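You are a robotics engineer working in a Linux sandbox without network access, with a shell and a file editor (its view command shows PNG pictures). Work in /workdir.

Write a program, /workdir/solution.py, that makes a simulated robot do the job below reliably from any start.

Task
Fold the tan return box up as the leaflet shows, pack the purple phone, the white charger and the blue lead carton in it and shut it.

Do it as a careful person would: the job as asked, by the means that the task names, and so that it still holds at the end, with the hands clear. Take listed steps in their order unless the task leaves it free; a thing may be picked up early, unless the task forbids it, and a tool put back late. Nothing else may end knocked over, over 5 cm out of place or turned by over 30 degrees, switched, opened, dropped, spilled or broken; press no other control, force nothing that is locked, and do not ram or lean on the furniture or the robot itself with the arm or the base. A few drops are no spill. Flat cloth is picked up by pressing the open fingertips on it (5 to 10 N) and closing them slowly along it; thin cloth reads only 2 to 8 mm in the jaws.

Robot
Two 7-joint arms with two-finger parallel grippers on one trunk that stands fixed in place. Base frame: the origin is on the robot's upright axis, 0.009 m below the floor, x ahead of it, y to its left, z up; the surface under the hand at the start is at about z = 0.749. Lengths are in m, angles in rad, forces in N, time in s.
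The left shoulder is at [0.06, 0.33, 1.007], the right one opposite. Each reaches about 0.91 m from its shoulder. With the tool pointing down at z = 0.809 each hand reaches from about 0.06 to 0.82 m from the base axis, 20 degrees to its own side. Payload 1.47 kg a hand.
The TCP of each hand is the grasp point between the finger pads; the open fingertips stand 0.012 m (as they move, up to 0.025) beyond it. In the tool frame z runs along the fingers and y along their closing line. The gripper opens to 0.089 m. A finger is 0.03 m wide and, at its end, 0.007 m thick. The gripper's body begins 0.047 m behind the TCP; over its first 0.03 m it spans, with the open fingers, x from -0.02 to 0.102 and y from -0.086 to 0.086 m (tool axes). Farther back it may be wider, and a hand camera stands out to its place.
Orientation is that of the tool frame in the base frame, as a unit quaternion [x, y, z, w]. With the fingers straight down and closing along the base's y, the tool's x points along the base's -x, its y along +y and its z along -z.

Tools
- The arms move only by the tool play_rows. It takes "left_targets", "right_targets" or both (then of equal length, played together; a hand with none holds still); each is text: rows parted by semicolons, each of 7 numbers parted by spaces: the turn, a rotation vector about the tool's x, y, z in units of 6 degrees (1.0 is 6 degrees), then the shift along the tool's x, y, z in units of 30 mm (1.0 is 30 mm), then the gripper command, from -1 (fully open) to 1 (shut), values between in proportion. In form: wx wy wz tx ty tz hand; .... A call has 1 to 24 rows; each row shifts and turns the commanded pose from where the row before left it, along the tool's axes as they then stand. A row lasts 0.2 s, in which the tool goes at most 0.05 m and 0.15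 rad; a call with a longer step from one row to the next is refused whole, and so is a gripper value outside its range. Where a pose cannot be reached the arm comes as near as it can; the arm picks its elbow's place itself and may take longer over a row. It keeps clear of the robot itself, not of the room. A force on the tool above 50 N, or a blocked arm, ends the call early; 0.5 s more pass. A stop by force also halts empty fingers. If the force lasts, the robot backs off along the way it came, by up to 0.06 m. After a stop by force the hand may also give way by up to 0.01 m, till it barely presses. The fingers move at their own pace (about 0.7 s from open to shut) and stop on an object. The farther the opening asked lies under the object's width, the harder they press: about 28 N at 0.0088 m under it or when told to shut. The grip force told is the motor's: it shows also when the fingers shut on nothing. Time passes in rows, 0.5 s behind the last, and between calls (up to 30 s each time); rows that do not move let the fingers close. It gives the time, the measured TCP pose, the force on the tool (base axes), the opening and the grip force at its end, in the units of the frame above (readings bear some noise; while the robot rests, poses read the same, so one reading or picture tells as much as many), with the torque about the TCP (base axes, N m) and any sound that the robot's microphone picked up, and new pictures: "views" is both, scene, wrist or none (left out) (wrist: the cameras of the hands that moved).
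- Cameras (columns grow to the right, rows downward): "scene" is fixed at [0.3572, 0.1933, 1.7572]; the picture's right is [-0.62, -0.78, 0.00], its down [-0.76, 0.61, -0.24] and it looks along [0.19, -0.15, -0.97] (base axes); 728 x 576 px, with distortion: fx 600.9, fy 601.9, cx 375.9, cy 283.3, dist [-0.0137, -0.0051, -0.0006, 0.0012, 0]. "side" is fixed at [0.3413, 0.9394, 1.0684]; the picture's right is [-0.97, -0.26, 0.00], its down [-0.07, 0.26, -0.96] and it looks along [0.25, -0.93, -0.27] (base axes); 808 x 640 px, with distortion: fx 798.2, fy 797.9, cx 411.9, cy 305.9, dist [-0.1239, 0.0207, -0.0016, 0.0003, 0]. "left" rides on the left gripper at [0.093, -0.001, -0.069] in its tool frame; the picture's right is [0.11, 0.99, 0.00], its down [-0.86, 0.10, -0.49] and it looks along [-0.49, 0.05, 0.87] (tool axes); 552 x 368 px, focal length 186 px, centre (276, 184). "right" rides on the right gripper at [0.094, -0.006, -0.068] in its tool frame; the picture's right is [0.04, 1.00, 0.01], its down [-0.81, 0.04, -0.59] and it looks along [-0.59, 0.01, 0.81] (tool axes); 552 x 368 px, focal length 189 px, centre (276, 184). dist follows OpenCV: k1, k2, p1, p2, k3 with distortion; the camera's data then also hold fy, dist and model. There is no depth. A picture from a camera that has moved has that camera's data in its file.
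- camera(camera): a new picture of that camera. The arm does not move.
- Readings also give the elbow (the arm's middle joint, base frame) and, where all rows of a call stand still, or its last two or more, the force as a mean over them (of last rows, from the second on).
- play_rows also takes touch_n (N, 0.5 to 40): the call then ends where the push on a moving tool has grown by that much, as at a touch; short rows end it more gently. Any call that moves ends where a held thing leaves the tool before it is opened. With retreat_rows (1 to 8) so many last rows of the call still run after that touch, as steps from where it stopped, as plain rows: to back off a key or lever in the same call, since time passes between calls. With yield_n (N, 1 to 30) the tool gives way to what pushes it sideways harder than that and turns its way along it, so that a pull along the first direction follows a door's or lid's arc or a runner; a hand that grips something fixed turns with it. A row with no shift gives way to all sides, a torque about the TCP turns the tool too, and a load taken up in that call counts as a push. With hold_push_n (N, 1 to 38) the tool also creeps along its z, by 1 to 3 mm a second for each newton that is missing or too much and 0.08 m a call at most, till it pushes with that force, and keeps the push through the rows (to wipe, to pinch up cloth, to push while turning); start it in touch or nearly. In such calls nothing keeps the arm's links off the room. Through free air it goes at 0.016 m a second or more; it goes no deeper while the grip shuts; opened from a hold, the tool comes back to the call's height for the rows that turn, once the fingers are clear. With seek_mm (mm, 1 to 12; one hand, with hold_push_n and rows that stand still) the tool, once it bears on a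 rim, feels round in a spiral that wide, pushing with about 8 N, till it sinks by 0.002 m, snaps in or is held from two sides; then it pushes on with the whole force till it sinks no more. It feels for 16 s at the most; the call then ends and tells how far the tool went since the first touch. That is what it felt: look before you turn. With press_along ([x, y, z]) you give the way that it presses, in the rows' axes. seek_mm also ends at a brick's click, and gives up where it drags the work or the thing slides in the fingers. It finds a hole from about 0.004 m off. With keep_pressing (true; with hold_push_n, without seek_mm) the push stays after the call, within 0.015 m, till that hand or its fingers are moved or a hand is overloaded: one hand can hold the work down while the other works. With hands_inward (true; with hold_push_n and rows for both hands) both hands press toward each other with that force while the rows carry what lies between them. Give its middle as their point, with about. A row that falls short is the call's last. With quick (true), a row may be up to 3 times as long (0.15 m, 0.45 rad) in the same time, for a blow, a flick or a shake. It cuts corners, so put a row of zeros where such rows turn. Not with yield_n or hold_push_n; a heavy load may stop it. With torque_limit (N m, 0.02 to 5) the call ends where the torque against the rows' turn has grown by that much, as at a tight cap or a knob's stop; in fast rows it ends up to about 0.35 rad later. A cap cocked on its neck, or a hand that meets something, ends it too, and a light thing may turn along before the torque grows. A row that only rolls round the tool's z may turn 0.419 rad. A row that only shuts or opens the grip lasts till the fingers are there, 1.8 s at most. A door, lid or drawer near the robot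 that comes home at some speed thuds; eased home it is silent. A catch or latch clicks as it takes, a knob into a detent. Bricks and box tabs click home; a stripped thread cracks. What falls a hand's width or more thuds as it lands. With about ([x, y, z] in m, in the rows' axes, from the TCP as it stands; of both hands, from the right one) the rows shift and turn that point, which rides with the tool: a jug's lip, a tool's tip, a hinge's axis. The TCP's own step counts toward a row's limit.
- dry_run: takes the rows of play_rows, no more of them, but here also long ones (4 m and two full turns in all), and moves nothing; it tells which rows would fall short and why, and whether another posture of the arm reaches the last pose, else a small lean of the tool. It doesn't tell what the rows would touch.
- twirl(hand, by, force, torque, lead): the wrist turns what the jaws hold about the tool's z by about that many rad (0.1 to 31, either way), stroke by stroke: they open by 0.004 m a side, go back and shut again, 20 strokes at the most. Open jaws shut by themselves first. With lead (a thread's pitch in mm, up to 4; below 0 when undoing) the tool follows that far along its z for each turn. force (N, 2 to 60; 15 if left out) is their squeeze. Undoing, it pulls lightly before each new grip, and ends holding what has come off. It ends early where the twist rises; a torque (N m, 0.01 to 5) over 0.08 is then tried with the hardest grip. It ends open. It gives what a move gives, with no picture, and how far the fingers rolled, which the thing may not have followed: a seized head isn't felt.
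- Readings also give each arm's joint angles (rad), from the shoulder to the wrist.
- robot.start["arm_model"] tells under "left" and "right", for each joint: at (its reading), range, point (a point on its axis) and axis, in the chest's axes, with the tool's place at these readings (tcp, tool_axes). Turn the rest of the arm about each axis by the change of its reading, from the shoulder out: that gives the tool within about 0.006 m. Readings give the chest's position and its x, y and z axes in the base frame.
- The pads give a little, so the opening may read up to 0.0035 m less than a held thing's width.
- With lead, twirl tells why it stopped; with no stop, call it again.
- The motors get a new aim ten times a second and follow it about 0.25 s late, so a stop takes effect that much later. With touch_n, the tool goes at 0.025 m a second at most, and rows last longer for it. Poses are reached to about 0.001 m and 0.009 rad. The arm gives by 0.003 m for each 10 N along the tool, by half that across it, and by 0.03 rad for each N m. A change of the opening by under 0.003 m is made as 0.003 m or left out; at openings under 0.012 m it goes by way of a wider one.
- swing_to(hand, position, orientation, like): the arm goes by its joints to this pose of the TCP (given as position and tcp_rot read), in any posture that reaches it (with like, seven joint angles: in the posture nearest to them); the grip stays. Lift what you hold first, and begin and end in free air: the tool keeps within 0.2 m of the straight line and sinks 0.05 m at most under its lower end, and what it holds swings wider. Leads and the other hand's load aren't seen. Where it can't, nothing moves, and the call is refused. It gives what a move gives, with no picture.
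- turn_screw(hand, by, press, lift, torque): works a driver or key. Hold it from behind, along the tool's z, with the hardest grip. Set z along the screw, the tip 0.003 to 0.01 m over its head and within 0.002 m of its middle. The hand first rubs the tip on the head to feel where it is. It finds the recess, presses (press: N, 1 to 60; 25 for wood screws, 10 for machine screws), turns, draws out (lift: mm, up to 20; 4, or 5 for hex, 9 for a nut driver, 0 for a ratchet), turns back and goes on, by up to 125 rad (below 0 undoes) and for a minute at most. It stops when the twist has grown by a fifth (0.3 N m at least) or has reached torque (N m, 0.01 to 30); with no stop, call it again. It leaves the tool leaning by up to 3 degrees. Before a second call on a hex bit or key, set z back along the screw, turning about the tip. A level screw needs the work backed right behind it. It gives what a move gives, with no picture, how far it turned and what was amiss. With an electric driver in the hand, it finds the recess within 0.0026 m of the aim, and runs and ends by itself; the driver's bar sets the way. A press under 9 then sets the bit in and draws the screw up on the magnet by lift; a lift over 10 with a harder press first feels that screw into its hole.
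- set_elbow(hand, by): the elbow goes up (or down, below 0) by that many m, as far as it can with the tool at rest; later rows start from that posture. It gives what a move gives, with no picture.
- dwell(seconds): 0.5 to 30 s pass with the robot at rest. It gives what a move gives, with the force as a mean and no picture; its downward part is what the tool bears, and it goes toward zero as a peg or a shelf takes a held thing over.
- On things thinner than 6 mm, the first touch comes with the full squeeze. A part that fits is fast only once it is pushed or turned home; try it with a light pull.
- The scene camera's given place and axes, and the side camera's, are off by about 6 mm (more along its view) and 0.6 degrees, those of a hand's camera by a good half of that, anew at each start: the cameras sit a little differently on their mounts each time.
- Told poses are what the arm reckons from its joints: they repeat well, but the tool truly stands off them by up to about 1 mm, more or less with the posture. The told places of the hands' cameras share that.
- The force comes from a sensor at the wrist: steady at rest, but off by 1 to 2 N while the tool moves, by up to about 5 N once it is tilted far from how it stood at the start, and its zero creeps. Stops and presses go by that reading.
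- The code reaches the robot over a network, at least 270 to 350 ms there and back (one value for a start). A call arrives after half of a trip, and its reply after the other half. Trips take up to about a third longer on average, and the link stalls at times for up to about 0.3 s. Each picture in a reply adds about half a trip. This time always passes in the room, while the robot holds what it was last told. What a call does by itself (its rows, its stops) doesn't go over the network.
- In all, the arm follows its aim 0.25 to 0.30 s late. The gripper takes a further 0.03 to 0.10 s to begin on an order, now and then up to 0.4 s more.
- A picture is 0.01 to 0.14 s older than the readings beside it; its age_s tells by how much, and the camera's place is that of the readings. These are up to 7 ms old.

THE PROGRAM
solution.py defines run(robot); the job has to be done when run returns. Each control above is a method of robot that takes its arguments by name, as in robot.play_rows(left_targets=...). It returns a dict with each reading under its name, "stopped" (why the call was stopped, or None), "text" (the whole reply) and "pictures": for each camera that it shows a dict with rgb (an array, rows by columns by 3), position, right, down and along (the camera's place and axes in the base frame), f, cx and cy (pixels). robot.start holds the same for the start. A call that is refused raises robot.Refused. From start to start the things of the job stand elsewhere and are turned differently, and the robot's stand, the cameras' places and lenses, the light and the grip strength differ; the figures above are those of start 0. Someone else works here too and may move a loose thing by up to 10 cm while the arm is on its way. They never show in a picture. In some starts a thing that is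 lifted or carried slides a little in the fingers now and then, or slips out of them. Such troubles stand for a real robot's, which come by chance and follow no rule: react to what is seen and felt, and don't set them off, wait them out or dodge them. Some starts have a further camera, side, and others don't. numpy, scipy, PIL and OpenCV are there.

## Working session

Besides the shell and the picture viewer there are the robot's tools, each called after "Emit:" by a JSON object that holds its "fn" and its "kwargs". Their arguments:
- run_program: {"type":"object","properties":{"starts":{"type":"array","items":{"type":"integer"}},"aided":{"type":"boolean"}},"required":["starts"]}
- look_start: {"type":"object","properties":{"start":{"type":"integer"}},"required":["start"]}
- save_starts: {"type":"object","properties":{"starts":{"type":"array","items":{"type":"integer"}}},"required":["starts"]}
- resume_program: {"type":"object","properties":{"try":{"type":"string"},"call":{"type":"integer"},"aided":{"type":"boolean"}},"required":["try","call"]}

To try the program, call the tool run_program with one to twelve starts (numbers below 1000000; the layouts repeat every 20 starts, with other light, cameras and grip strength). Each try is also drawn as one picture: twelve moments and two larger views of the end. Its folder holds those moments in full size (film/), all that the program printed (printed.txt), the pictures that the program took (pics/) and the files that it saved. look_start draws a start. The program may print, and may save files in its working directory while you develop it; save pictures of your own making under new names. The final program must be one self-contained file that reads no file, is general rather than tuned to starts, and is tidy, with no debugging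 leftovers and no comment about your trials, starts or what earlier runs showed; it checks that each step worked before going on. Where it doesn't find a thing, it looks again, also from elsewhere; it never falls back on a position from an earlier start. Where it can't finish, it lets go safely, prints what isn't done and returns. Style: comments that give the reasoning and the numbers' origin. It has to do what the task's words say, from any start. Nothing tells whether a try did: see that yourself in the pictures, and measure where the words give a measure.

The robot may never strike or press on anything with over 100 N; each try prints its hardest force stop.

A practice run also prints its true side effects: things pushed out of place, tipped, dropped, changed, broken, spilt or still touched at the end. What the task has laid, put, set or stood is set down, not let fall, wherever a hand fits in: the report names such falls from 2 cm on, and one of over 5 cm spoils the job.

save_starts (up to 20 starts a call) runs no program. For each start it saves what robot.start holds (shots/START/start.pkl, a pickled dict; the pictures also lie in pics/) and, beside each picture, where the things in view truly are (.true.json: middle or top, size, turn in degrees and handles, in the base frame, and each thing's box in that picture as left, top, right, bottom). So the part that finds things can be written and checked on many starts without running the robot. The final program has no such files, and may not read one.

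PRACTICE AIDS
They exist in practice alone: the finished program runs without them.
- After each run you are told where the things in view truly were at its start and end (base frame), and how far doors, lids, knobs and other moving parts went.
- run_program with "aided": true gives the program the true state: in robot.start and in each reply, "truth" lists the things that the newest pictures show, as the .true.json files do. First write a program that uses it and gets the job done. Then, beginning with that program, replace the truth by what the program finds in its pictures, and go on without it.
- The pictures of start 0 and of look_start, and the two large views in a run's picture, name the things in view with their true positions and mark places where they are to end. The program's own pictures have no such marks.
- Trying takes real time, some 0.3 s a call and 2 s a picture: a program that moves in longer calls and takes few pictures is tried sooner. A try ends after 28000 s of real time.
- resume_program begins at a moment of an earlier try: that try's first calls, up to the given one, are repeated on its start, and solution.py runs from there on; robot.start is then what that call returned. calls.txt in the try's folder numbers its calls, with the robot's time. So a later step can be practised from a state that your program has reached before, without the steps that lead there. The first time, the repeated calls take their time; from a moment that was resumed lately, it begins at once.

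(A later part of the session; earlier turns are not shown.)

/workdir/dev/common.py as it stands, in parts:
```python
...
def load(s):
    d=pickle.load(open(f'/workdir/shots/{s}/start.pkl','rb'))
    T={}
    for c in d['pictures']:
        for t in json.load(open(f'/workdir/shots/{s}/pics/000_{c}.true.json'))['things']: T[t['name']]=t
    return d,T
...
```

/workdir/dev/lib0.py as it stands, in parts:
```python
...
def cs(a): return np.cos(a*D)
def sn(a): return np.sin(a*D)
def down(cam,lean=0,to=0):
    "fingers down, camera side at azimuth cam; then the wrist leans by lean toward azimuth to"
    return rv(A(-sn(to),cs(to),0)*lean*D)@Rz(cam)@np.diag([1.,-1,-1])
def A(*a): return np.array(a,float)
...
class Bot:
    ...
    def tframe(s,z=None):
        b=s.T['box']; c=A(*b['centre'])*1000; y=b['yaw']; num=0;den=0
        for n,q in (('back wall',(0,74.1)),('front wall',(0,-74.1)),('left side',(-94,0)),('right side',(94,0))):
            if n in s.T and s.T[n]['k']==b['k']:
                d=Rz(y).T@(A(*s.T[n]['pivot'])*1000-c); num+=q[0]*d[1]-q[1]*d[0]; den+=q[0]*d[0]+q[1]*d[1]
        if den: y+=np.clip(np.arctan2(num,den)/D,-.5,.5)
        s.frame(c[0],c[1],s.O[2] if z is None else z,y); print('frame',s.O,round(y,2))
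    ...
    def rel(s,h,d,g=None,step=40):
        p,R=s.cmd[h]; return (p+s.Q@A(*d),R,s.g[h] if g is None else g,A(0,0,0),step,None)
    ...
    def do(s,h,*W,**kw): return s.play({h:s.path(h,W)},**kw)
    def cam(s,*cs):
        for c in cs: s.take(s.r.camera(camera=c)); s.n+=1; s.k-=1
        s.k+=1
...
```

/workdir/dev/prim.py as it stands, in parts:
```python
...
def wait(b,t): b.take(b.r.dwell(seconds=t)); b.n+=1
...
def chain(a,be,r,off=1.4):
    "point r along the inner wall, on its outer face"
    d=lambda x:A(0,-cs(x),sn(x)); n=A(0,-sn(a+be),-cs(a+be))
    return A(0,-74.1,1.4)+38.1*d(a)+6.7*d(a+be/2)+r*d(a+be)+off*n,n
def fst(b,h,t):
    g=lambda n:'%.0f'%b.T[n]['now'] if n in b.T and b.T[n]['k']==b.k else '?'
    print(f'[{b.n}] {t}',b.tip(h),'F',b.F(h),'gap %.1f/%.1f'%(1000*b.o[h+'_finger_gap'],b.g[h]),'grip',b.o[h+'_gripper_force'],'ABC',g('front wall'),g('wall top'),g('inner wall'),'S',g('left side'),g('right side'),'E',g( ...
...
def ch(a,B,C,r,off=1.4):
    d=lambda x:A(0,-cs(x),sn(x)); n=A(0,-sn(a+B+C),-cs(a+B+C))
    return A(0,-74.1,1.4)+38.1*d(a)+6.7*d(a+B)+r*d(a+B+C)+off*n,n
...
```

View /workdir/dev/a.png

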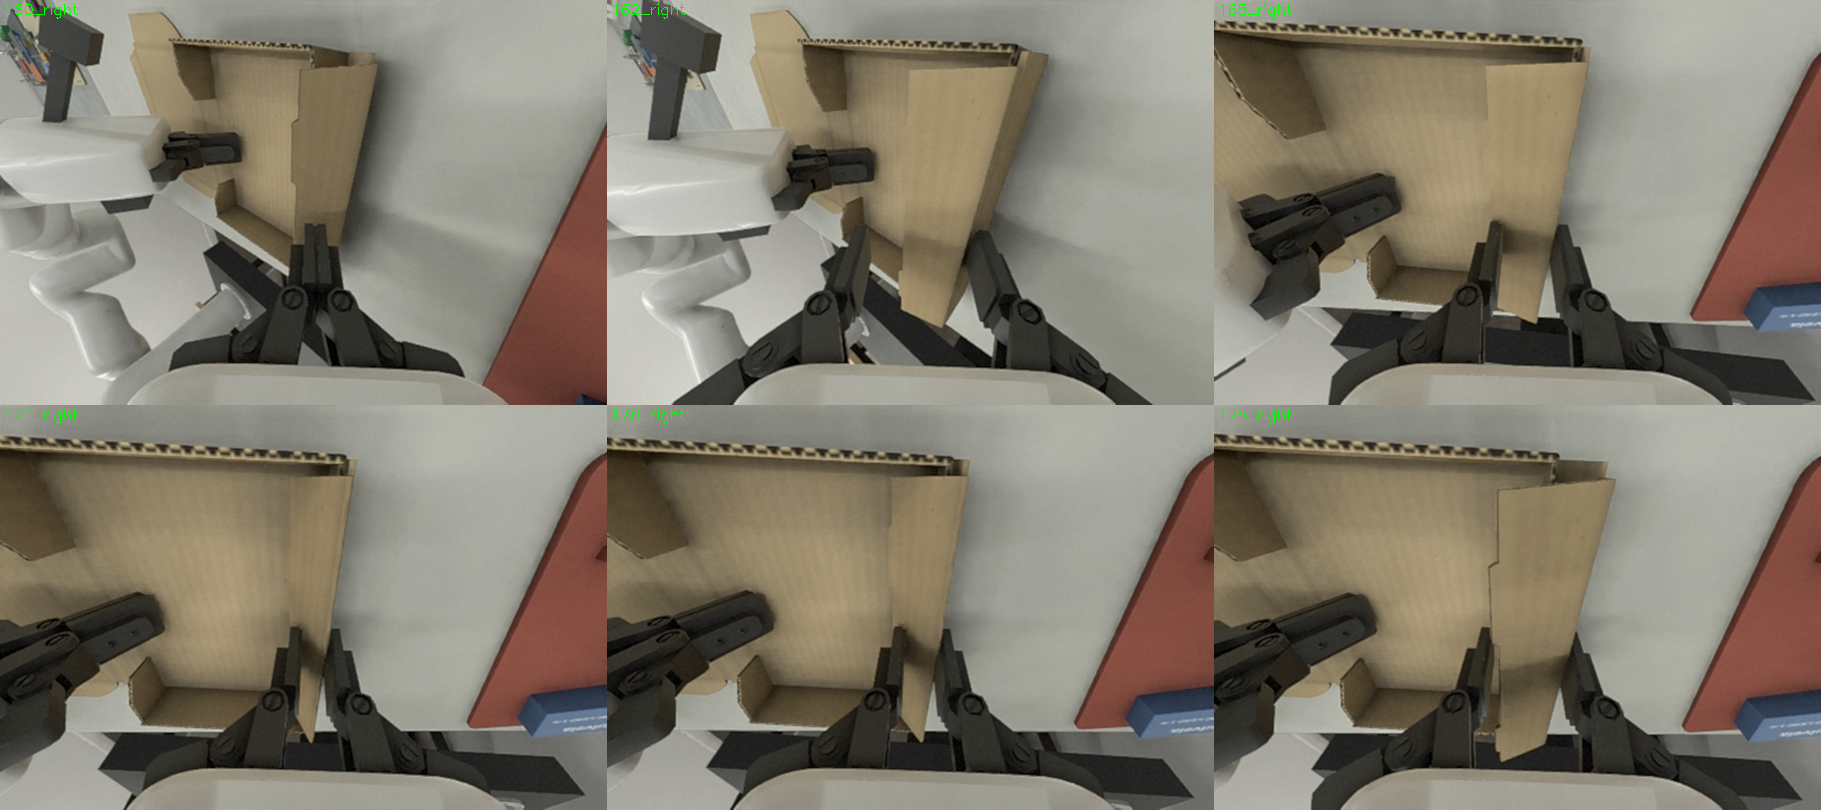

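View /workdir/start0/pics/000_scene.png

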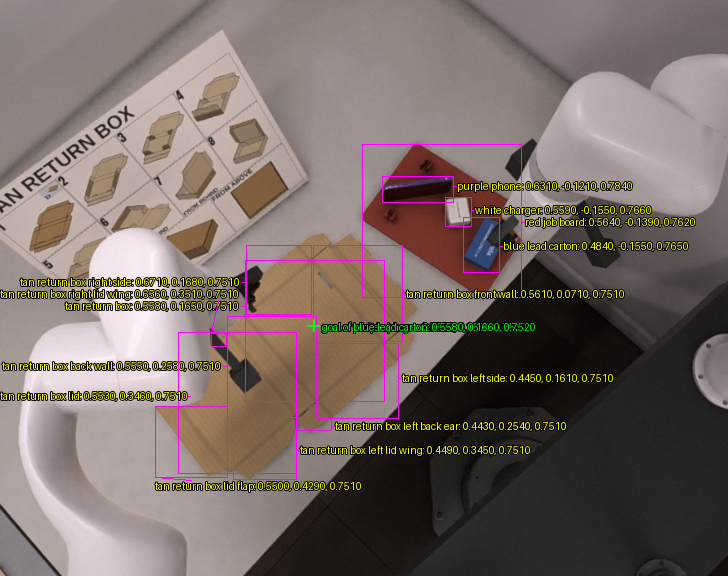

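```bash
cd /workdir && ./p 2 && cat runs/037_start0/calls.txt | tail -34 | cut -c1-150 | paste - - - -
```

```text
runs/037_start0/
frame [557. 164. 749.] 1.34
[1]  t=218.5 l:[ 0.7 45.5  3.7] F[-1.9  1.2 24.9] g0.0 r:[  -0.3 -130.    80.2] F[-0.  -0.2 -0.1] g0.0 LBE=91 LFE=93 LS=92 RBE=88 RFE=86 RS=79 | box [0. 0. 2.] 1.0 0 
   off left [ -3.1  -0.2 -16.4]
   note: ['right hand out of reach, approached as far as the arm can: row 13 (row 13: the arm is stretched; short by 0.009 m and 0.087 rad)']
   off right [12.1 -4.3 39.6]
[4] 92 t=226.8 l:[ 0.9 45.8  3.7] F[-3.3  1.1 29.5] g0.0 r:[111.  -49.5  72.1] F[-0.7  0.2  0.6] g0.0 LBE=91 LFE=93 LS=92 RBE=88 RFE=86 RS=79 | box [-2.  0.  2.] 1.0 0 
[5] held t=229.7 l:[ 1.  45.8  3.7] F[-2.9  0.9 29. ] g0.0 r:[111.3 -49.9  72.3] F[-0.4 -0.2  0.2] g0.0 LBE=91 LFE=93 LS=92 RBE=88 RFE=86 RS=79 | box [-1.  0.  2.] 1.0 0 
[6] free t=232.7 l:[ 1.  45.8  3.7] F[-2.8  1.  29.2] g0.0 r:[111.5 -45.4  72.9] F[-0.5  0.1  0.2] g0.0 LBE=91 LFE=93 LS=92 RBE=88 RFE=86 RS=82 | box [-1.  0.  2.] 1.0 0 
frame [556. 164. 749.] 1.38
[9] land [  -0.7 -137.5    1.2] F [-1.3 -0.7  4.6] gap 43.9/44.0 grip 0.7 ABC 0 -0 0 S 92 82 E 93 86 [0. 0.] 1.0
[11] first [   0.1 -103.1   62.2] F [-0.7 -6.6  3.9] gap 44.9/44.0 grip 3.1 ABC 36 13 12 S 92 82 E 93 86 [0. 1.] 1.0
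[13] up [ -0.7 -84.   65.9] F [ 0.2 -1.4 -1. ] gap 11.9/12.0 grip 0.3 ABC 73 6 5 S 92 82 E 93 86 [0. 1.] 1.0
[14] grip [ -0.2 -84.6  65.9] F [ 0.9 -0.1  0.4] gap 3.3/0.0 grip 24.8 ABC 74 7 7 S 92 82 E 93 86 [0. 1.] 1.0
[16] half [  -0.4 -107.4   44.4] F [1.6 1.2 3.4] gap 3.3/0.0 grip 25.4 ABC 28 13 61 S 92 82 E 93 86 [0. 1.] 1.0
[17] down [  -0.2 -110.    24.8] F [2.2 0.8 3.6] gap 3.3/0.0 grip 25.0 ABC 3 10 98 S 92 82 E 93 86 [0. 1.] 1.0
[19] held [  -0.3 -110.    24.6] F [2.5 1.  3. ] gap 3.3/0.0 grip 25.2 ABC 3 9 99 S 92 82 E 93 86 [0. 1.] 1.0
[20] back [  -0.6 -110.9   43.8] F [ 2.1  1.2 -0.4] gap 2.6/0.0 grip 24.8 ABC 28 3 64 S 92 82 E 93 86 [0. 1.] 1.0
[21] open [  -1.1 -110.9   43.8] F [-0.1 -0.3 -0.5] gap 24.1/24.0 grip 0.1 ABC 26 1 55 S 92 82 E 93 86 [0. 1.] 1.0
[22] free [  -1.5 -109.1   70. ] F [-0.1 -0.3 -1. ] gap 24.1/24.0 grip 0.0 ABC 26 1 55 S 92 82 E 93 86 [0. 1.] 1.0
[24] up [ -1.7 -50.8  47.1] F [ 0.4 -1.5  3.4] gap 0.0/0.0 grip 22.9 ABC 82 8 92 S 92 82 E 93 88 [0. 1.] 1.0
[26] 110 [ -1.2 -48.1  38.8] F [-0.8  0.4 10.6] gap 0.0/0.0 grip 22.4 ABC 85 11 111 S 92 83 E 93 88 [0. 1.] 1.0
[27] 136 [ -2.1 -45.   37.6] F [ 4.2 10.2  6.1] gap 0.0/0.0 grip 23.1 ABC 88 10 125 S 92 85 E 93 89 [0. 1.] 1.0
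[29] 146 [ -2.4 -45.5  37.9] F [ 3.8 10.   9.8] gap 0.0/0.0 grip 22.8 ABC 87 10 125 S 92 86 E 93 89 [0. 1.] 1.0
[31] held [ -2.4 -46.2  37.2] F [ 2.2  8.5 10.4] gap 0.0/0.0 grip 22.7 ABC 87 10 127 S 92 87 E 93 89 [0. 0.] 1.0
[32] free [ -1.1 -98.5  65.5] F [-0.5  0.8  0.5] gap 0.0/0.0 grip 22.8 ABC 49 2 72 S 92 87 E 93 86 [0. 0.] 1.0
87 218.5 s play_rows	88 218.8 s camera	89 220.4 s play_rows	90 223.3 s play_rows
91 226.8 s play_rows	92 229.7 s dwell	93 232.7 s play_rows	94 236.2 s play_rows
95 236.5 s camera	96 238.7 s play_rows	97 243.2 s play_rows	98 246.0 s dwell
99 251.7 s play_rows	100 253.5 s play_rows	101 255.8 s play_rows	102 256.1 s camera
103 258.6 s play_rows	104 260.0 s play_rows	105 260.4 s camera	106 263.4 s dwell
107 265.0 s play_rows	108 266.3 s play_rows	109 267.4 s play_rows	110 267.7 s camera
111 272.7 s play_rows	112 273.1 s camera	113 274.4 s play_rows	114 275.9 s play_rows
115 276.2 s camera	116 277.5 s play_rows	117 277.8 s camera	118 280.8 s dwell
119 283.3 s play_rows	120 283.6 s camera		
```

```bash
cd /workdir
cat >> dev/prim.py <<'E'
def frontup(b,h,cam):
    st=lambda t:fst(b,h,t); sg=np.sign(-down(cam)[1,1]); e=A(0,-1,0)
    def W(p,lean,step=10,F=None,g=44): return b.W(p,down(cam,lean,-90),g,(0,sg*g/2,0),step,F)
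    o=[W(chain(25,10,36.3)[0],8),W(chain(14,0,40)[0],8),W((0,-158,8),8)]
    for a,be,k,lean,N in ((16,10,12,10,3),(28,16,12,12,3),(42,16,12,10,2),(56,16,13,6,0)):
        p,n=chain(a,be,36.3); o.append(W(p+k*down(cam,lean,-90)[:,2],lean,F=-n*2.5-N*e))
    for a,B,C in ((70,8,8),(82,8,8),(91,15,9),(91,35,10),(91,55,10)):
        p,n=ch(a,B,C,24); o.append(W(p,3,F=-n*(2.5 if B<10 else 6)))
    b.do(h,*o); wait(b,2); st('up'); b.cam('right')
    b.do(h,*[W(ch(a,B,C,24,off)[0],3) for a,B,C,off in ((88,45,5,1.4),(75,38,3,1.4),(60,33,0,1.4),(48,28,0,5))]); st('back')
    b.do(h,b.rel(h,(0,-5,30))); st('free')
def roll(b,h,cam):
    st=lambda t:fst(b,h,t); sg=np.sign(-down(cam)[1,1])
    def W(a,B,C,lean,F=0,off=0,up=0,step=10,r=30,dn=0):
        back=a+B+C>180+lean; p,n=ch(a,B,C,r-13*back,1.4+off)
        return b.W(p+up*Z,down(cam,lean,-90),0,(0,sg*6.5*(1 if back else -1),0),step,F=-F*n-dn*Z)
    b.do(h,W(48,28,0,0,0,10,22),W(48,28,0,0,0,10,22),W(48,28,0,0,0,10,22),W(48,28,0,0,0,10),W(48,28,0,0),W(65,35,4,0,2),W(80,42,6,0,3),W(91,50,8,0,5),W(91,70,10,0,6,r=33)); st('up'); b.cam('right')
    for B,C,lean,r in ((92,12,0,37),(97,30,0,38),(97,48,0,39),(96,62,-6,39),(94,75,-12,39),(92,86,-18,39)):
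        b.do(h,W(91,B,C,lean,7.5,r=r,dn=2,step=4)); st((B,C))
    b.cam('right'); wait(b,2); st('held')
    b.do(h,W(91,92,88,-18,14,r=39,dn=2)); st('hard'); b.cam('right')
    b.do(h,W(91,92,86,-18,0,r=39),W(91,88,75,-12,0,r=39)); st('ease'); b.cam('right')
E
cat > dev/e2.py <<'E'
def run(robot):
    b=Bot(robot); b.g['right']=44; b.cam('right'); b.tframe(749); W=b.W; b.st()
    frontup(b,'right',0); roll(b,'right',0)
E
cat dev/lib0.py dev/prim.py dev/e2.py > solution.py
```

```text
(no output)
```

Emit:
{"fn": "resume_program", "kwargs": {"try": "037_start0", "call": 98, "aided": true}}

```text
start 0: the program ran to its end; ended at 282 s after 21 calls; force stops 0; side effects: return box is still touched; return box inner is still touched; picture: runs/039_start0/film.png
truly, at the start (base frame, m): tan return box middle [0.558, 0.165, 0.751], turned 2.0 degrees; purple phone middle [0.631, -0.121, 0.784], turned 4.0 degrees; tan return box inside top [0.558, 0.166, 0.752], turned 2.0 degrees; white charger middle [0.559, -0.155, 0.766], turned 148.0 degrees; blue lead carton middle [0.484, -0.155, 0.765], turned 112.0 degrees; tan return box back wall middle [0.555, 0.258, 0.751], turned to -0.0 degrees (shut 90.0, open 0.0); tan return box right back ear middle [0.668, 0.26, 0.751], turned to 0.0 degrees (shut 90.0, open 0.0); tan return box lid middle [0.553, 0.346, 0.751], turned to 0.0 degrees (shut 90.0, open 0.0); tan return box right lid wing middle [0.656, 0.351, 0.751], turned to 0.0 degrees (shut 90.0, open 0.0); tan return box right side middle [0.671, 0.168, 0.751], turned to 0.0 degrees (shut 90.0, open 0.0); tan return box left back ear middle [0.443, 0.254, 0.751], turned to 0.0 degrees (shut 90.0, open 0.0); red job board middle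 [0.564, -0.139, 0.762], turned -74.0 degrees; tan return box left lid wing middle [0.449, 0.345, 0.751], turned to 0.0 degrees (shut 90.0, open 0.0); tan return box lid flap middle [0.55, 0.429, 0.751], turned to 0.0 degrees (shut 90.0, open 0.0); tan return box left side middle [0.445, 0.161, 0.751], turned to 0.0 degrees (shut 90.0, open 0.0); tan return box front wall middle [0.561, 0.071, 0.751], turned to -0.0 degrees (shut 90.0, open 0.0)
truly, at the end (base frame, m): tan return box middle [0.556, 0.162, 0.751], turned 1.0 degrees; purple phone middle [0.631, -0.121, 0.784], turned 4.0 degrees; tan return box inside top [0.556, 0.164, 0.752], turned 1.0 degrees; white charger middle [0.559, -0.155, 0.766], turned 148.0 degrees; blue lead carton middle [0.484, -0.155, 0.765], turned 112.0 degrees; tan return box inner wall middle [0.557, 0.104, 0.773], turned to 49.9 degrees (shut 90.0, open 0.0); tan return box wall top middle [0.558, 0.09, 0.788], turned to 97.0 degrees (shut 90.0, open 0.0); tan return box front wall middle [0.558, 0.088, 0.77], turned to 87.9 degrees (shut 90.0, open 0.0); tan return box back wall middle [0.555, 0.256, 0.751], turned to 0.1 degrees (shut 90.0, open 0.0); tan return box right back ear middle [0.627, 0.235, 0.769], turned to 88.5 degrees (shut 90.0, open 0.0); tan return box left back ear middle [0.483, 0.231, 0.769], turned to 90.8 degrees (shut 90.0, open 0.0); tan return box left front ear middle [0.488, 0.09, 0.769], turned to 89.5 degrees (shut 90.0, open 0.0); tan return box right front ear middle [0.628, 0.093, 0.769], turned to 89.4 degrees (shut 90.0, open 0.0); tan return box left side middle [0.463, 0.161, 0.77], turned to 92.0 degrees (shut 90.0, open 0.0); tan return box right side middle [0.65, 0.164, 0.77], turned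 to 90.8 degrees (shut 90.0, open 0.0); tan return box lid middle [0.553, 0.344, 0.751], turned to -0.1 degrees (shut 90.0, open 0.0)
truly, parts that move: tan return box back wall turns from 90 (shut) to 0 (open) degrees: -0 at the start, -0 to 0.1 on the way, 0.1 at the end; tan return box right back ear turns from 90 (shut) to 0 (open) degrees: 0 at the start, 0 to 88.5 on the way, 88.5 at the end; tan return box lid turns from 90 (shut) to 0 (open) degrees: 0 at the start, -0.1 to 0 on the way, -0.1 at the end; tan return box right lid wing turns from 90 (shut) to 0 (open) degrees: 0 at the start, 0 to 0 on the way, 0 at the end; tan return box right side turns from 90 (shut) to 0 (open) degrees: 0 at the start, 0 to 90.9 on the way, 90.8 at the end; tan return box left back ear turns from 90 (shut) to 0 (open) degrees: 0 at the start, 0 to 90.9 on the way, 90.8 at the end; tan return box left lid wing turns from 90 (shut) to 0 (open) degrees: 0 at the start, 0 to 0 on the way, 0 at the end; tan return box lid flap turns from 90 (shut) to 0 (open) degrees: 0 at the start, 0 to 0 on the way, 0 at the end
frame [556. 165. 749.] 1.2
[1]  t=246.5 l:[ 2.3 45.2  3.7] F[-2.1  1.4 29.1] g0.0 r:[   0.8 -104.1   62.5] F[-0.7 -6.3  3.5] g44.9 FW=36 IW=12 LBE=91 LFE=93 LS=92 RBE=88 RFE=86 RS=82 WT=13 | box [0. 0. 2.] 1.0 0 
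[4] up [ -3.8 -18.3  53.8] F [ 1.5 -0.7  3.8] gap 44.6/44.0 grip 0.5 ABC 91 59 12 S 92 83 E 93 97 [1. 1.] 1.0
   off right [-2.8  4.5 -1.9]
[6] back [ -2.9 -85.1  57.5] F [-0.5 -0.2  0. ] gap 43.9/44.0 grip 0.1 ABC 50 31 2 S 92 83 E 93 86 [1. 1.] 1.0
[7] free [ -2.4 -90.1  88.7] F [-0.4 -0.2  0. ] gap 43.9/44.0 grip 0.0 ABC 50 31 2 S 92 83 E 93 86 [1. 1.] 1.0
[8] up [ -0.8 -42.5  45.9] F [-0.4 -2.6  3.8] gap 0.0/0.0 grip 22.6 ABC 91 71 11 S 92 85 E 97 99 [1. 1.] 1.0
[10] (92, 12) [  0.7 -39.2  34.5] F [-1.8 -2.9 10.5] gap 0.0/0.0 grip 22.3 ABC 91 82 23 S 92 88 E 101 99 [1. 1.] 1.0
[11] (97, 30) [  0.6 -41.6  23.5] F [0.6 1.1 8. ] gap 0.0/0.0 grip 22.6 ABC 91 99 30 S 92 91 E 95 94 [1. 1.] 1.0
[12] (97, 48) [  0.7 -42.5  22.6] F [ 0.2  6.4 11.2] gap 0.0/0.0 grip 22.6 ABC 91 99 35 S 92 91 E 94 93 [1. 1.] 1.0
[13] (96, 62) [  0.7 -47.2  18.5] F [2.3 9.3 7.6] gap 0.0/0.0 grip 22.3 ABC 90 99 54 S 92 91 E 92 91 [1. 1.] 1.0
[14] (94, 75) [  0.6 -50.1  17.6] F [ 2.3 11.7  7.9] gap 0.0/0.0 grip 22.2 ABC 88 98 58 S 92 91 E 90 89 [ 1. -0.] 1.0
[15] (92, 86) [ -0.8 -53.5  17.9] F [ 1.3 14.2  8.5] gap 0.0/0.0 grip 23.0 ABC 88 98 58 S 92 91 E 90 89 [ 1. -1.] 1.0
[17] held [ -0.9 -54.   17.9] F [ 0.8 13.3  8.6] gap 0.0/0.0 grip 22.5 ABC 88 98 58 S 92 91 E 90 89 [-0. -2.] 1.0
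[18] hard [ -0.9 -55.   18.4] F [-0.3 18.4  9.1] gap 0.0/0.0 grip 22.6 ABC 88 97 59 S 92 91 E 89 89 [-0. -2.] 1.0
[20] ease [  0.1 -49.7  16. ] F [0.  1.2 2.3] gap 0.0/0.0 grip 22.5 ABC 88 97 50 S 92 91 E 90 89 [-0.1 -3. ] 1.0
```

```bash
cd /workdir
tail -3 runs/039_start0/calls.txt; cat >> dev/prim.py <<'E'
def front2(b,h,cam):
    st=lambda t:fst(b,h,t); sg=np.sign(-down(cam)[1,1])
    def W(p,lean,g,step=10,F=None): return b.W(p,down(cam,lean,-90),g,(0,sg*g/2,0),step,F)
    wall=lambda a,r,off=0:A(0,-74.1,1.4)+r*A(0,-cs(a),sn(a))+(1.4+off)*A(0,-sn(a),-cs(a))
    b.do(h,W((0,-120,70),38,0,20),W((0,-125,60),38,60,20),W((0,-125,60),38,60,20),W(wall(40,34,4),38,60,15),*[W(wall(a,32),38,60,F=3*A(0,sn(a),cs(a))) for a in (55,72,89)]); st('wall'); b.cam('right')
    F=A(0,4,0)
    b.do(h,*[W(wall(89,32),38,g,F=F) for g in (52,44,38,34,34)]); st('34')
    b.do(h,W(wall(89,32),0,34,F=F-4*Z)); st('upright'); b.cam('right')
    for z in (22,12,4):
        b.do(h,W((0,-77,z),0,34,3,F=-8*Z)); st(z)
    b.cam('right')
    b.do(h,W((0,-76,5),0,34)); st('relax')
    for g in (26,18,12,0):
        w=W((0,-75.5,5),0,max(g+5,10)); b.do(h,w[:2]+(g,)+w[3:],w[:2]+(g,)+w[3:]); st(g)
    b.cam('right'); wait(b,2); st('held')
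    b.do(h,b.rel(h,(0,0,0),24)); st('open'); b.cam('right')
E
cat > dev/e2.py <<'E'
def run(robot):
    b=Bot(robot); b.cam('right'); b.tframe(749); W=b.W; b.st(); h='right'
    b.do(h,W((0,-40,25),down(0)),W((0,-36,40),down(0),step=10),W((0,-45,65),down(0),step=10),W((0,-80,80),down(0),step=10),W((0,-110,80),down(0),step=10)); fst(b,h,'free')
    front2(b,'right',0)
E
cat dev/lib0.py dev/prim.py dev/e2.py > solution.py
```

```text
117 279.9 s camera
118 281.6 s play_rows
119 281.9 s camera
```

Emit:
{"fn": "resume_program", "kwargs": {"try": "039_start0", "call": 118, "aided": true}}

```text
start 0: the program ran to its end; ended at 315 s after 20 calls; force stops 0; side effects: return box is still touched; picture: runs/040_start0/film.png
truly, at the start (base frame, m): tan return box middle [0.558, 0.165, 0.751], turned 2.0 degrees; purple phone middle [0.631, -0.121, 0.784], turned 4.0 degrees; tan return box inside top [0.558, 0.166, 0.752], turned 2.0 degrees; white charger middle [0.559, -0.155, 0.766], turned 148.0 degrees; blue lead carton middle [0.484, -0.155, 0.765], turned 112.0 degrees; tan return box back wall middle [0.555, 0.258, 0.751], turned to -0.0 degrees (shut 90.0, open 0.0); tan return box right back ear middle [0.668, 0.26, 0.751], turned to 0.0 degrees (shut 90.0, open 0.0); tan return box lid middle [0.553, 0.346, 0.751], turned to 0.0 degrees (shut 90.0, open 0.0); tan return box right lid wing middle [0.656, 0.351, 0.751], turned to 0.0 degrees (shut 90.0, open 0.0); tan return box right side middle [0.671, 0.168, 0.751], turned to 0.0 degrees (shut 90.0, open 0.0); tan return box left back ear middle [0.443, 0.254, 0.751], turned to 0.0 degrees (shut 90.0, open 0.0); red job board middle [0.564, -0.139, 0.762], turned -74.0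 degrees; tan return box left lid wing middle [0.449, 0.345, 0.751], turned to 0.0 degrees (shut 90.0, open 0.0); tan return box lid flap middle [0.55, 0.429, 0.751], turned to 0.0 degrees (shut 90.0, open 0.0); tan return box left side middle [0.445, 0.161, 0.751], turned to 0.0 degrees (shut 90.0, open 0.0); tan return box front wall middle [0.561, 0.071, 0.751], turned to -0.0 degrees (shut 90.0, open 0.0)
truly, at the end (base frame, m): tan return box middle [0.556, 0.163, 0.751], turned 1.0 degrees; purple phone middle [0.631, -0.121, 0.784], turned 4.0 degrees; tan return box inside top [0.556, 0.165, 0.752], turned 1.0 degrees; white charger middle [0.559, -0.155, 0.766], turned 148.0 degrees; blue lead carton middle [0.484, -0.155, 0.765], turned 112.0 degrees; tan return box inner wall middle [0.558, 0.096, 0.772], turned to 102.6 degrees (shut 90.0, open 0.0); tan return box front wall middle [0.558, 0.089, 0.77], turned to 89.4 degrees (shut 90.0, open 0.0); tan return box wall top middle [0.558, 0.092, 0.79], turned to 76.0 degrees (shut 90.0, open 0.0); tan return box back wall middle [0.555, 0.256, 0.751], turned to 0.0 degrees (shut 90.0, open 0.0); tan return box left front ear middle [0.488, 0.091, 0.769], turned to 89.5 degrees (shut 90.0, open 0.0); tan return box right back ear middle [0.628, 0.236, 0.77], turned to 88.5 degrees (shut 90.0, open 0.0); tan return box right front ear middle [0.629, 0.093, 0.77], turned to 89.5 degrees (shut 90.0, open 0.0); tan return box left back ear middle [0.483, 0.232, 0.769], turned to 90.8 degrees (shut 90.0, open 0.0); tan return box right side middle [0.651, 0.165, 0.77], turned to 88.1 degrees (shut 90.0, open 0.0); tan return box left side middle [0.463, 0.161, 0.77], turned to 91.8 degrees (shut 90.0, open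 0.0); tan return box lid middle [0.553, 0.344, 0.751], turned to -0.0 degrees (shut 90.0, open 0.0)
truly, parts that move: tan return box back wall turns from 90 (shut) to 0 (open) degrees: -0 at the start, -0 to 0.1 on the way, 0 at the end; tan return box right back ear turns from 90 (shut) to 0 (open) degrees: 0 at the start, 0 to 88.5 on the way, 88.5 at the end; tan return box lid turns from 90 (shut) to 0 (open) degrees: 0 at the start, -0.1 to 0 on the way, -0 at the end; tan return box right lid wing turns from 90 (shut) to 0 (open) degrees: 0 at the start, 0 to 0 on the way, 0 at the end; tan return box right side turns from 90 (shut) to 0 (open) degrees: 0 at the start, 0 to 90.9 on the way, 88.1 at the end; tan return box left back ear turns from 90 (shut) to 0 (open) degrees: 0 at the start, 0 to 90.9 on the way, 90.8 at the end; tan return box left lid wing turns from 90 (shut) to 0 (open) degrees: 0 at the start, 0 to 0 on the way, 0 at the end; tan return box lid flap turns from 90 (shut) to 0 (open) degrees: 0 at the start, 0 to 0 on the way, 0 at the end
frame [556. 162. 749.] 1.01
[1]  t=281.6 l:[ 2.5 46.   3.8] F[ 0.8 -3.7 28.1] g0.0 r:[  0.5 -46.7  16.1] F[0.  1.2 2.3] g0.0 FW=88 IW=50 LBE=91 LFE=90 LS=92 RBE=88 RFE=89 RS=91 WT=97 | box [0. 0. 2.] 1.0 0 
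[2] free [   1.4 -111.3   79.3] F [-0.3 -0.2  0. ] gap 0.0/0.0 grip 22.7 ABC 52 57 32 S 92 87 E 89 86 [0. 0.] 1.0
   off right [ 1.5 -3.1  0.4]
[3] wall [  0.8 -53.   52.7] F [-0.  -1.9  1.3] gap 60.4/60.0 grip 1.4 ABC 84 57 32 S 92 86 E 89 89 [0. 1.] 1.0
[5] 34 [  0.5 -58.9  45.1] F [ 1.1 -2.4  2.3] gap 34.7/34.0 grip 0.7 ABC 91 57 32 S 92 87 E 92 92 [0. 1.] 1.0
[6] upright [ -2.2 -56.5  31.4] F [-0.2 -3.7  2.6] gap 34.7/34.0 grip 1.8 ABC 91 73 38 S 92 87 E 92 92 [0. 1.] 1.0
   off right [-1.2  3.3  0.3]
[8] 22 [ -3.1 -58.3  15.3] F [-0.3  0.3  2.3] gap 34.3/34.0 grip 0.5 ABC 88 91 45 S 92 89 E 92 89 [0. 1.] 1.0
[9] 12 [ -2.6 -61.8   4. ] F [-1.7  2.5  0.7] gap 34.7/34.0 grip 1.6 ABC 88 92 52 S 92 89 E 90 89 [0. 1.] 1.0
[10] 4 [ -1.9 -60.6   2.4] F [-3.4  1.5  8.6] gap 34.7/34.0 grip 1.7 ABC 87 92 51 S 92 89 E 90 89 [0. 1.] 1.0
[12] relax [ -0.2 -59.5   3.7] F [-1.8  2.2  0.8] gap 34.7/34.0 grip 1.6 ABC 86 88 50 S 92 89 E 90 89 [0. 1.] 1.0
[13] 26 [ -0.3 -60.7   2.9] F [-0.7  2.8 -0.1] gap 32.3/26.0 grip 15.1 ABC 86 77 67 S 92 89 E 90 89 [0. 1.] 1.0
[14] 18 [ -0.4 -65.3   3.3] F [-1.8 -0.1  0.3] gap 19.5/18.0 grip 4.1 ABC 88 81 84 S 92 89 E 90 89 [0. 1.] 1.0
[15] 12 [ -0.  -66.4   3.1] F [-1.9  2.2  0. ] gap 16.5/12.0 grip 11.9 ABC 88 75 94 S 92 88 E 90 89 [0. 1.] 1.0
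[16] 0 [ -0.2 -69.7   3.5] F [-0.1  5.  -0.1] gap 9.2/0.0 grip 21.2 ABC 90 71 109 S 92 88 E 90 90 [0. 1.] 1.0
[18] held [ -0.2 -69.8   3.5] F [-0.3  4.8  0. ] gap 9.2/0.0 grip 21.2 ABC 90 71 109 S 92 88 E 90 90 [0. 1.] 1.0
[19] open [ -0.5 -70.    3.8] F [-0.3 -0.3 -0.1] gap 24.4/24.0 grip 0.2 ABC 89 75 103 S 92 88 E 90 90 [0. 1.] 1.0
```

```bash
cd /workdir
python3 -c "
import pickle
L=pickle.load(open('runs/040_start0/log.pkl','rb'))
print(L[-2][0]['text']); print(L[-2][0].keys())
for t in L[-1][0]['truth']: print(t)
" | cut -c1-330; tail -2 runs/040_start0/calls.txt; ./v - 'pics.*right' 3 1.0
```

```text
time_s: 308.3
left_position: [0.5573, 0.223, 0.7733]
left_tcp_rot: [0.955, 0.009, 0.004, 0.296]
left_wrist_force: [-0.2, -2.2, 28.4]
left_wrist_torque: [-0.23, 0.04, 0.0]
left_finger_gap: 0.0
left_gripper_force: 20.7
left_joint angles: [1.887, -1.686, -1.658, 2.035, -1.265, 1.126, 0.696]
left_elbow: [0.2, 0.59, 0.9688]
right_position: [0.5572, 0.0923, 0.7779]
right_tcp_rot: [1.0, 0.01, -0.003, -0.001]
right_wrist_force: [-0.2, 5.0, -0.1]
right_wrist_torque: [0.02, -0.03, -0.06]
right_finger_gap: 0.0092
right_gripper_force: 21.2
right_joint angles: [0.911, 0.873, -0.3, 1.34, 0.283, 0.974, 0.532]
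right_elbow: [0.2301, -0.1369, 1.1571]
right joints allow a turn about the tool's z of: [2.793, -4.014]
chest position: [-0.0006, -0.0002, 1.0069]
chest axes: [[1.0, 0.0, 0.0005], [0.0, 1.0, 0.0001], [-0.0005, -0.0001, 1.0]]
dict_keys(['stopped', 'text', 'time_s', 'left_position', 'left_tcp_rot', 'left_wrist_force', 'left_wrist_torque', 'left_finger_gap', 'left_gripper_force', 'left_joint angles', 'left_elbow', 'right_position', 'right_tcp_rot', 'right_wrist_force', 'right_wrist_torque', 'right_finger_gap', 'right_gripper_force', 'right_joint angles
{'name': 'tan return box', 'centre': [0.556, 0.163, 0.751], 'size': [0.188, 0.148, 0.003], 'yaw': 1.0, 'tilt': 0, 'foot_top_z': [0.749, 0.752]}
{'name': 'purple phone', 'centre': [0.631, -0.121, 0.784], 'size': [0.057, 0.122, 0.008], 'yaw': 4.0, 'tilt': 90, 'foot_top_z': [0.755, 0.812]}
{'name': 'tan return box inside', 'top': [0.556, 0.165, 0.752], 'size': [0.161, 0.111], 'yaw': 1.0}
{'name': 'blue lead carton', 'centre': [0.484, -0.155, 0.765], 'size': [0.082, 0.046, 0.019], 'yaw': 112.0, 'tilt': 0, 'foot_top_z': [0.755, 0.774]}
{'name': 'tan return box inner wall', 'centre': [0.558, 0.096, 0.772], 'handles': [[0.558, 0.096, 0.761]], 'moves': 'turns', 'axis': [-1.0, -0.02, 0.0], 'pivot': [0.558, 0.095, 0.79], 'now': 103.2, 'shut_open': [90.0, 0.0]}
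{'name': 'tan return box front wall', 'centre': [0.558, 0.089, 0.77], 'moves': 'turns', 'axis': [-1.0, -0.02, 0.0], 'pivot': [0.558, 0.089, 0.751], 'now': 89.4, 'shut_open': [90.0, 0.0]}
{'name': 'tan return box wall top', 'centre': [0.558, 0.092, 0.79], 'moves': 'turns', 'axis': [-1.0, -0.02, 0.0], 'pivot': [0.558, 0.089, 0.789], 'now': 75.4, 'shut_open': [90.0, 0.0]}
{'name': 'tan return box back wall', 'centre': [0.555, 0.256, 0.751], 'moves': 'turns', 'axis': [1.0, 0.02, 0.0], 'pivot': [0.555, 0.237, 0.751], 'now': 0.0, 'shut_open': [90.0, 0.0]}
{'name': 'tan return box left front ear', 'centre': [0.488, 0.091, 0.769], 'handles': [[0.505, 0.091, 0.76]], 'moves': 'turns', 'axis': [0.03, 0.0, 1.0], 'pivot': [0.464, 0.09, 0.77], 'now': 89.5, 'shut_open': [90.0, 0.0]}
{'name': 'tan return box right back ear', 'centre': [0.628, 0.236, 0.77], 'handles': [[0.612, 0.236, 0.767]], 'moves': 'turns', 'axis': [0.03, 0.0, 1.0], 'pivot': [0.65, 0.236, 0.77], 'now': 88.5, 'shut_open': [90.0, 0.0]}
{'name': 'tan return box right front ear', 'centre': [0.629, 0.093, 0.77], 'handles': [[0.611, 0.093, 0.767]], 'moves': 'turns', 'axis': [-0.03, 0.0, -1.0], 'pivot': [0.652, 0.094, 0.77], 'now': 89.5, 'shut_open': [90.0, 0.0]}
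{'name': 'tan return box left back ear', 'centre': [0.483, 0.232, 0.769], 'handles': [[0.499, 0.232, 0.76]], 'moves': 'turns', 'axis': [-0.03, 0.0, -1.0], 'pivot': [0.462, 0.232, 0.77], 'now': 90.8, 'shut_open': [90.0, 0.0]}
{'name': 'tan return box right side', 'centre': [0.651, 0.165, 0.77], 'moves': 'turns', 'axis': [0.02, -1.0, 0.0], 'pivot': [0.65, 0.165, 0.751], 'now': 88.1, 'shut_open': [90.0, 0.0]}
{'name': 'tan return box left side', 'centre': [0.463, 0.161, 0.77], 'moves': 'turns', 'axis': [-0.02, 1.0, 0.0], 'pivot': [0.462, 0.161, 0.751], 'now': 91.8, 'shut_open': [90.0, 0.0]}
{'name': 'tan return box lid', 'centre': [0.553, 0.344, 0.751], 'moves': 'turns', 'axis': [1.0, 0.02, 0.0], 'pivot': [0.554, 0.275, 0.751], 'now': -0.0, 'shut_open': [90.0, 0.0]}
{'name': 'tan return box right lid wing', 'centre': [0.656, 0.349, 0.751], 'handles': [[0.664, 0.357, 0.751]], 'moves': 'turns', 'axis': [0.02, -1.0, 0.0], 'pivot': [0.642, 0.346, 0.751], 'now': 0.0, 'shut_open': [90.0, 0.0]}
137 314.1 s play_rows
138 314.4 s camera
6 (736, 1656, 3)
```

View /workdir/dev/a.png

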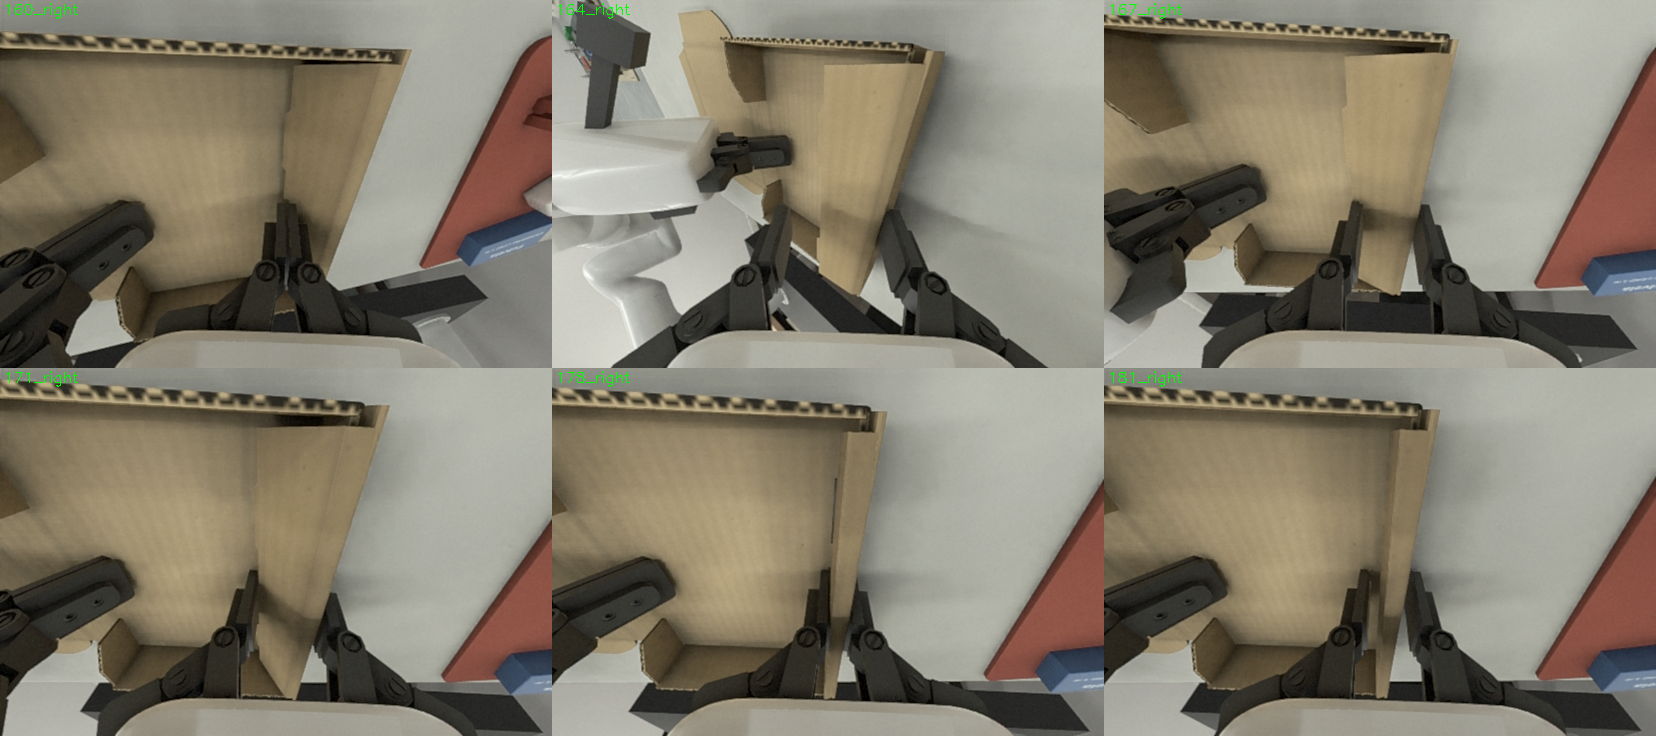

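```bash
cd /workdir
cat dev/common.py dev/top.py; python3 -c "
import pickle,numpy as np
np.set_printoptions(precision=2,suppress=True,linewidth=200)
for s in range(20):
    o=pickle.load(open(f'shots/{s}/start.pkl','rb'))
    print(s,np.array(o['left_joint angles']),np.array(o['right_joint angles']),np.array(o['left_position']),np.array(o['right_position']),list(o['pictures']))
"; ls dev
```

```text
import pickle,cv2,numpy as np,json
def load(s):
    d=pickle.load(open(f'/workdir/shots/{s}/start.pkl','rb'))
    T={}
    for c in d['pictures']:
        for t in json.load(open(f'/workdir/shots/{s}/pics/000_{c}.true.json'))['things']: T[t['name']]=t
    return d,T
def boxpose(T):
    b=T['tan return box']; c=np.array(b['centre']); y=np.radians(b['yaw'])
    P=[np.array(T[n][k])[:2] for n in T for k in ('centre','pivot') if k in T[n] and n.startswith('tan') and 'left' not in n and 'right' not in n]
    P=np.array(P); u,sv,vt=np.linalg.svd(P-P.mean(0)); v=vt[0]
    if v@[-np.sin(y),np.cos(y)]<0: v=-v
    y=np.arctan2(-v[0],v[1])
    return c,y
def Rz(y): return np.array([[np.cos(y),-np.sin(y),0],[np.sin(y),np.cos(y),0],[0,0,1]])
def project(p,P):
    d=np.asarray(P)-p['position']
    z=d@p['along']; x=d@p['right']/z; y=d@p['down']/z
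    if 'dist' in p:
        k1,k2,p1,p2,k3=p['dist']; r=x*x+y*y; g=1+k1*r+k2*r*r+k3*r**3
        x,y=x*g+2*p1*x*y+p2*(r+2*x*x),y*g+p1*(r+2*y*y)+2*p2*x*y
    return np.stack([p['cx']+p['f']*x,p['cy']+p.get('fy',p['f'])*y],-1)
from common import *
res=0.003
Y,X=np.meshgrid(np.arange(0.7,-0.8,-res),np.arange(1.2,0.0,-res))
ims=[]
for s in range(20):
    d,T=load(s); c,y=boxpose(T)
    P=np.stack([X,Y,0*X+c[2]],-1)
    p=d['pictures']['scene']; uv=project(p,P).astype(np.float32)
    im=cv2.remap(p['rgb'],uv[...,0],uv[...,1],cv2.INTER_LINEAR)[...,::-1].copy()
    px=lambda x,y:(int((0.7-y)/res),int((1.2-x)/res))
    for sy in (.33,-.33): cv2.circle(im,px(.06,sy),4,(0,255,0),-1); cv2.circle(im,px(.06,sy),int(.715/res),(0,255,0),1)
    cv2.putText(im,str(s),(5,25),0,1,(0,255,255),2); ims.append(im)
cv2.imwrite('a.png',np.vstack([np.hstack(ims[i*4:i*4+4]) for i in range(5)]))
0 [ 2.17 -0.76 -1.61  1.64 -0.76  1.49 -2.52] [ 0.97 -0.18 -0.46  2.07 -0.08  1.23 -2.6 ] [0.59 0.27 1.  ] [ 0.44 -0.13  1.02] ['scene', 'right', 'left', 'side']
1 [ 0.43  0.01  0.15  1.97 -0.    1.16 -2.56] [ 1.31 -0.72 -0.99  2.25 -0.6   1.38 -2.55] [0.46 0.07 0.99] [ 0.44 -0.31  1.  ] ['scene', 'right', 'left', 'side']
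2 [ 0.22  0.34  0.47  1.45 -0.15  1.38 -2.44] [-0.94 -0.6   0.66  2.18  0.35  1.46  2.73] [0.53 0.01 1.03] [ 0.41 -0.35  1.06] ['scene', 'right', 'left', 'side']
3 [ 0.66 -0.14  0.05  1.84  0.01  1.44 -2.43] [ 0.89 -0.39 -0.66  2.15 -0.25  1.32 -2.82] [0.39 0.04 1.09] [ 0.45 -0.29  1.04] ['scene', 'right', 'left', 'side']
4 [ 0.77 -0.38 -0.15  2.09 -0.06  1.42 -2.51] [-1.18  0.49  1.56  1.9  -0.52  1.27 -2.6 ] [0.37 0.13 1.08] [ 0.54 -0.25  0.98] ['scene', 'right', 'left', 'side']
5 [ 1.28 -0.39 -0.74  2.07 -0.26  1.38 -2.51] [ 1.15 -0.22 -0.61  2.01 -0.13  1.32 -2.56] [0.43 0.18 1.05] [ 0.44 -0.14  1.04] ['scene', 'right', 'left', 'side']
6 [ 0.96 -0.29 -0.5   2.17 -0.14  1.23 -2.61] [ 1.11 -0.36 -0.63  2.19 -0.22  1.25 -2.57] [0.43 0.17 1.01] [ 0.42 -0.18  1.01] ['scene', 'right', 'left', 'side']
7 [ 0.59  0.22  0.16  1.66 -0.04  1.27 -2.38] [-0.94 -0.87  0.32  2.51  0.24  1.48  2.4 ] [ 0.46 -0.03  1.01] [ 0.28 -0.44  1.03] ['scene', 'right', 'left', 'side']
8 [ 0.48  0.11  0.19  1.63 -0.02  1.41 -2.47] [-1.06 -0.79  0.65  2.23  0.45  1.58  2.58] [0.46 0.02 1.07] [ 0.37 -0.35  1.07] ['scene', 'right', 'left', 'side']
9 [ 0.62 -0.17  0.08  1.94  0.01  1.37 -2.45] [ 1.52 -0.61 -1.24  1.95 -0.58  1.44 -2.71] [0.39 0.05 1.07] [ 0.5  -0.35  1.03] ['scene', 'right', 'left', 'side']
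10 [ 1.44 -0.57 -0.8   2.   -0.4   1.56 -2.42] [ 1.15 -0.37 -0.66  2.14 -0.23  1.3  -2.55] [0.41 0.21 1.09] [ 0.43 -0.18  1.03] ['scene', 'right', 'left', 'side']
11 [ 1.21 -0.62 -0.69  2.18 -0.39  1.46 -2.49] [ 0.61 -0.12 -0.1   2.02 -0.01  1.25 -2.63] [0.4  0.24 1.06] [ 0.45 -0.12  1.02] ['scene', 'right', 'left', 'side']
12 [ 1.38 -0.44 -0.86  2.2  -0.35  1.26 -2.45] [ 1.15 -0.17 -0.73  2.13 -0.12  1.13 -2.66] [0.43 0.18 1.  ] [ 0.46 -0.17  0.98] ['scene', 'right', 'left', 'side']
13 [ 0.96 -0.28 -0.49  2.14 -0.14  1.26 -2.61] [ 0.91 -0.33 -0.67  2.13 -0.21  1.28 -2.81] [0.43 0.17 1.02] [ 0.46 -0.27  1.03] ['scene', 'right', 'left', 'side']
14 [ 0.53  0.18  0.2   1.51 -0.04  1.45 -2.41] [-0.96 -0.59  0.66  2.19  0.35  1.44  2.71] [ 0.46 -0.01  1.07] [ 0.41 -0.36  1.06] ['scene', 'right', 'left', 'side']
15 [ 0.59  0.21  0.16  1.64 -0.04  1.29 -2.39] [-1.24 -0.38  0.76  2.19  0.27  1.24  2.53] [ 0.46 -0.03  1.01] [ 0.43 -0.47  1.01] ['scene', 'right', 'left', 'side']
16 [ 1.23 -0.56 -0.69  2.1  -0.35  1.5  -2.5 ] [ 0.37 -0.01  0.09  1.87  0.    1.27 -2.68] [0.4  0.23 1.08] [ 0.49 -0.12  1.03] ['scene', 'right', 'left', 'side']
17 [ 0.23  0.16  0.29  1.68 -0.05  1.31 -2.62] [-1.13 -0.68  0.89  2.2   0.51  1.43  2.7 ] [0.52 0.08 1.03] [ 0.43 -0.32  1.03] ['scene', 'right', 'left', 'side']
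18 [ 1.44 -0.56 -0.82  2.04 -0.4   1.52 -2.42] [ 1.15 -0.41 -0.64  2.11 -0.25  1.37 -2.55] [0.42 0.2  1.08] [ 0.42 -0.19  1.05] ['scene', 'right', 'left', 'side']
19 [ 0.76 -0.36 -0.14  2.08 -0.05  1.41 -2.51] [ 1.1  -0.52 -0.93  2.24 -0.43  1.26 -2.77] [0.37 0.12 1.08] [ 0.45 -0.33  0.99] ['scene', 'right', 'left', 'side']
a.png
b.png
blank.png
common.py
comp.py
e1.py
e2.py
e3.py
geo.py
lib0.py
m.py
prim.py
rect.py
top.py
z.py
```

```bash
cd /workdir/dev && python3 top.py
```

```text
(no output)
```

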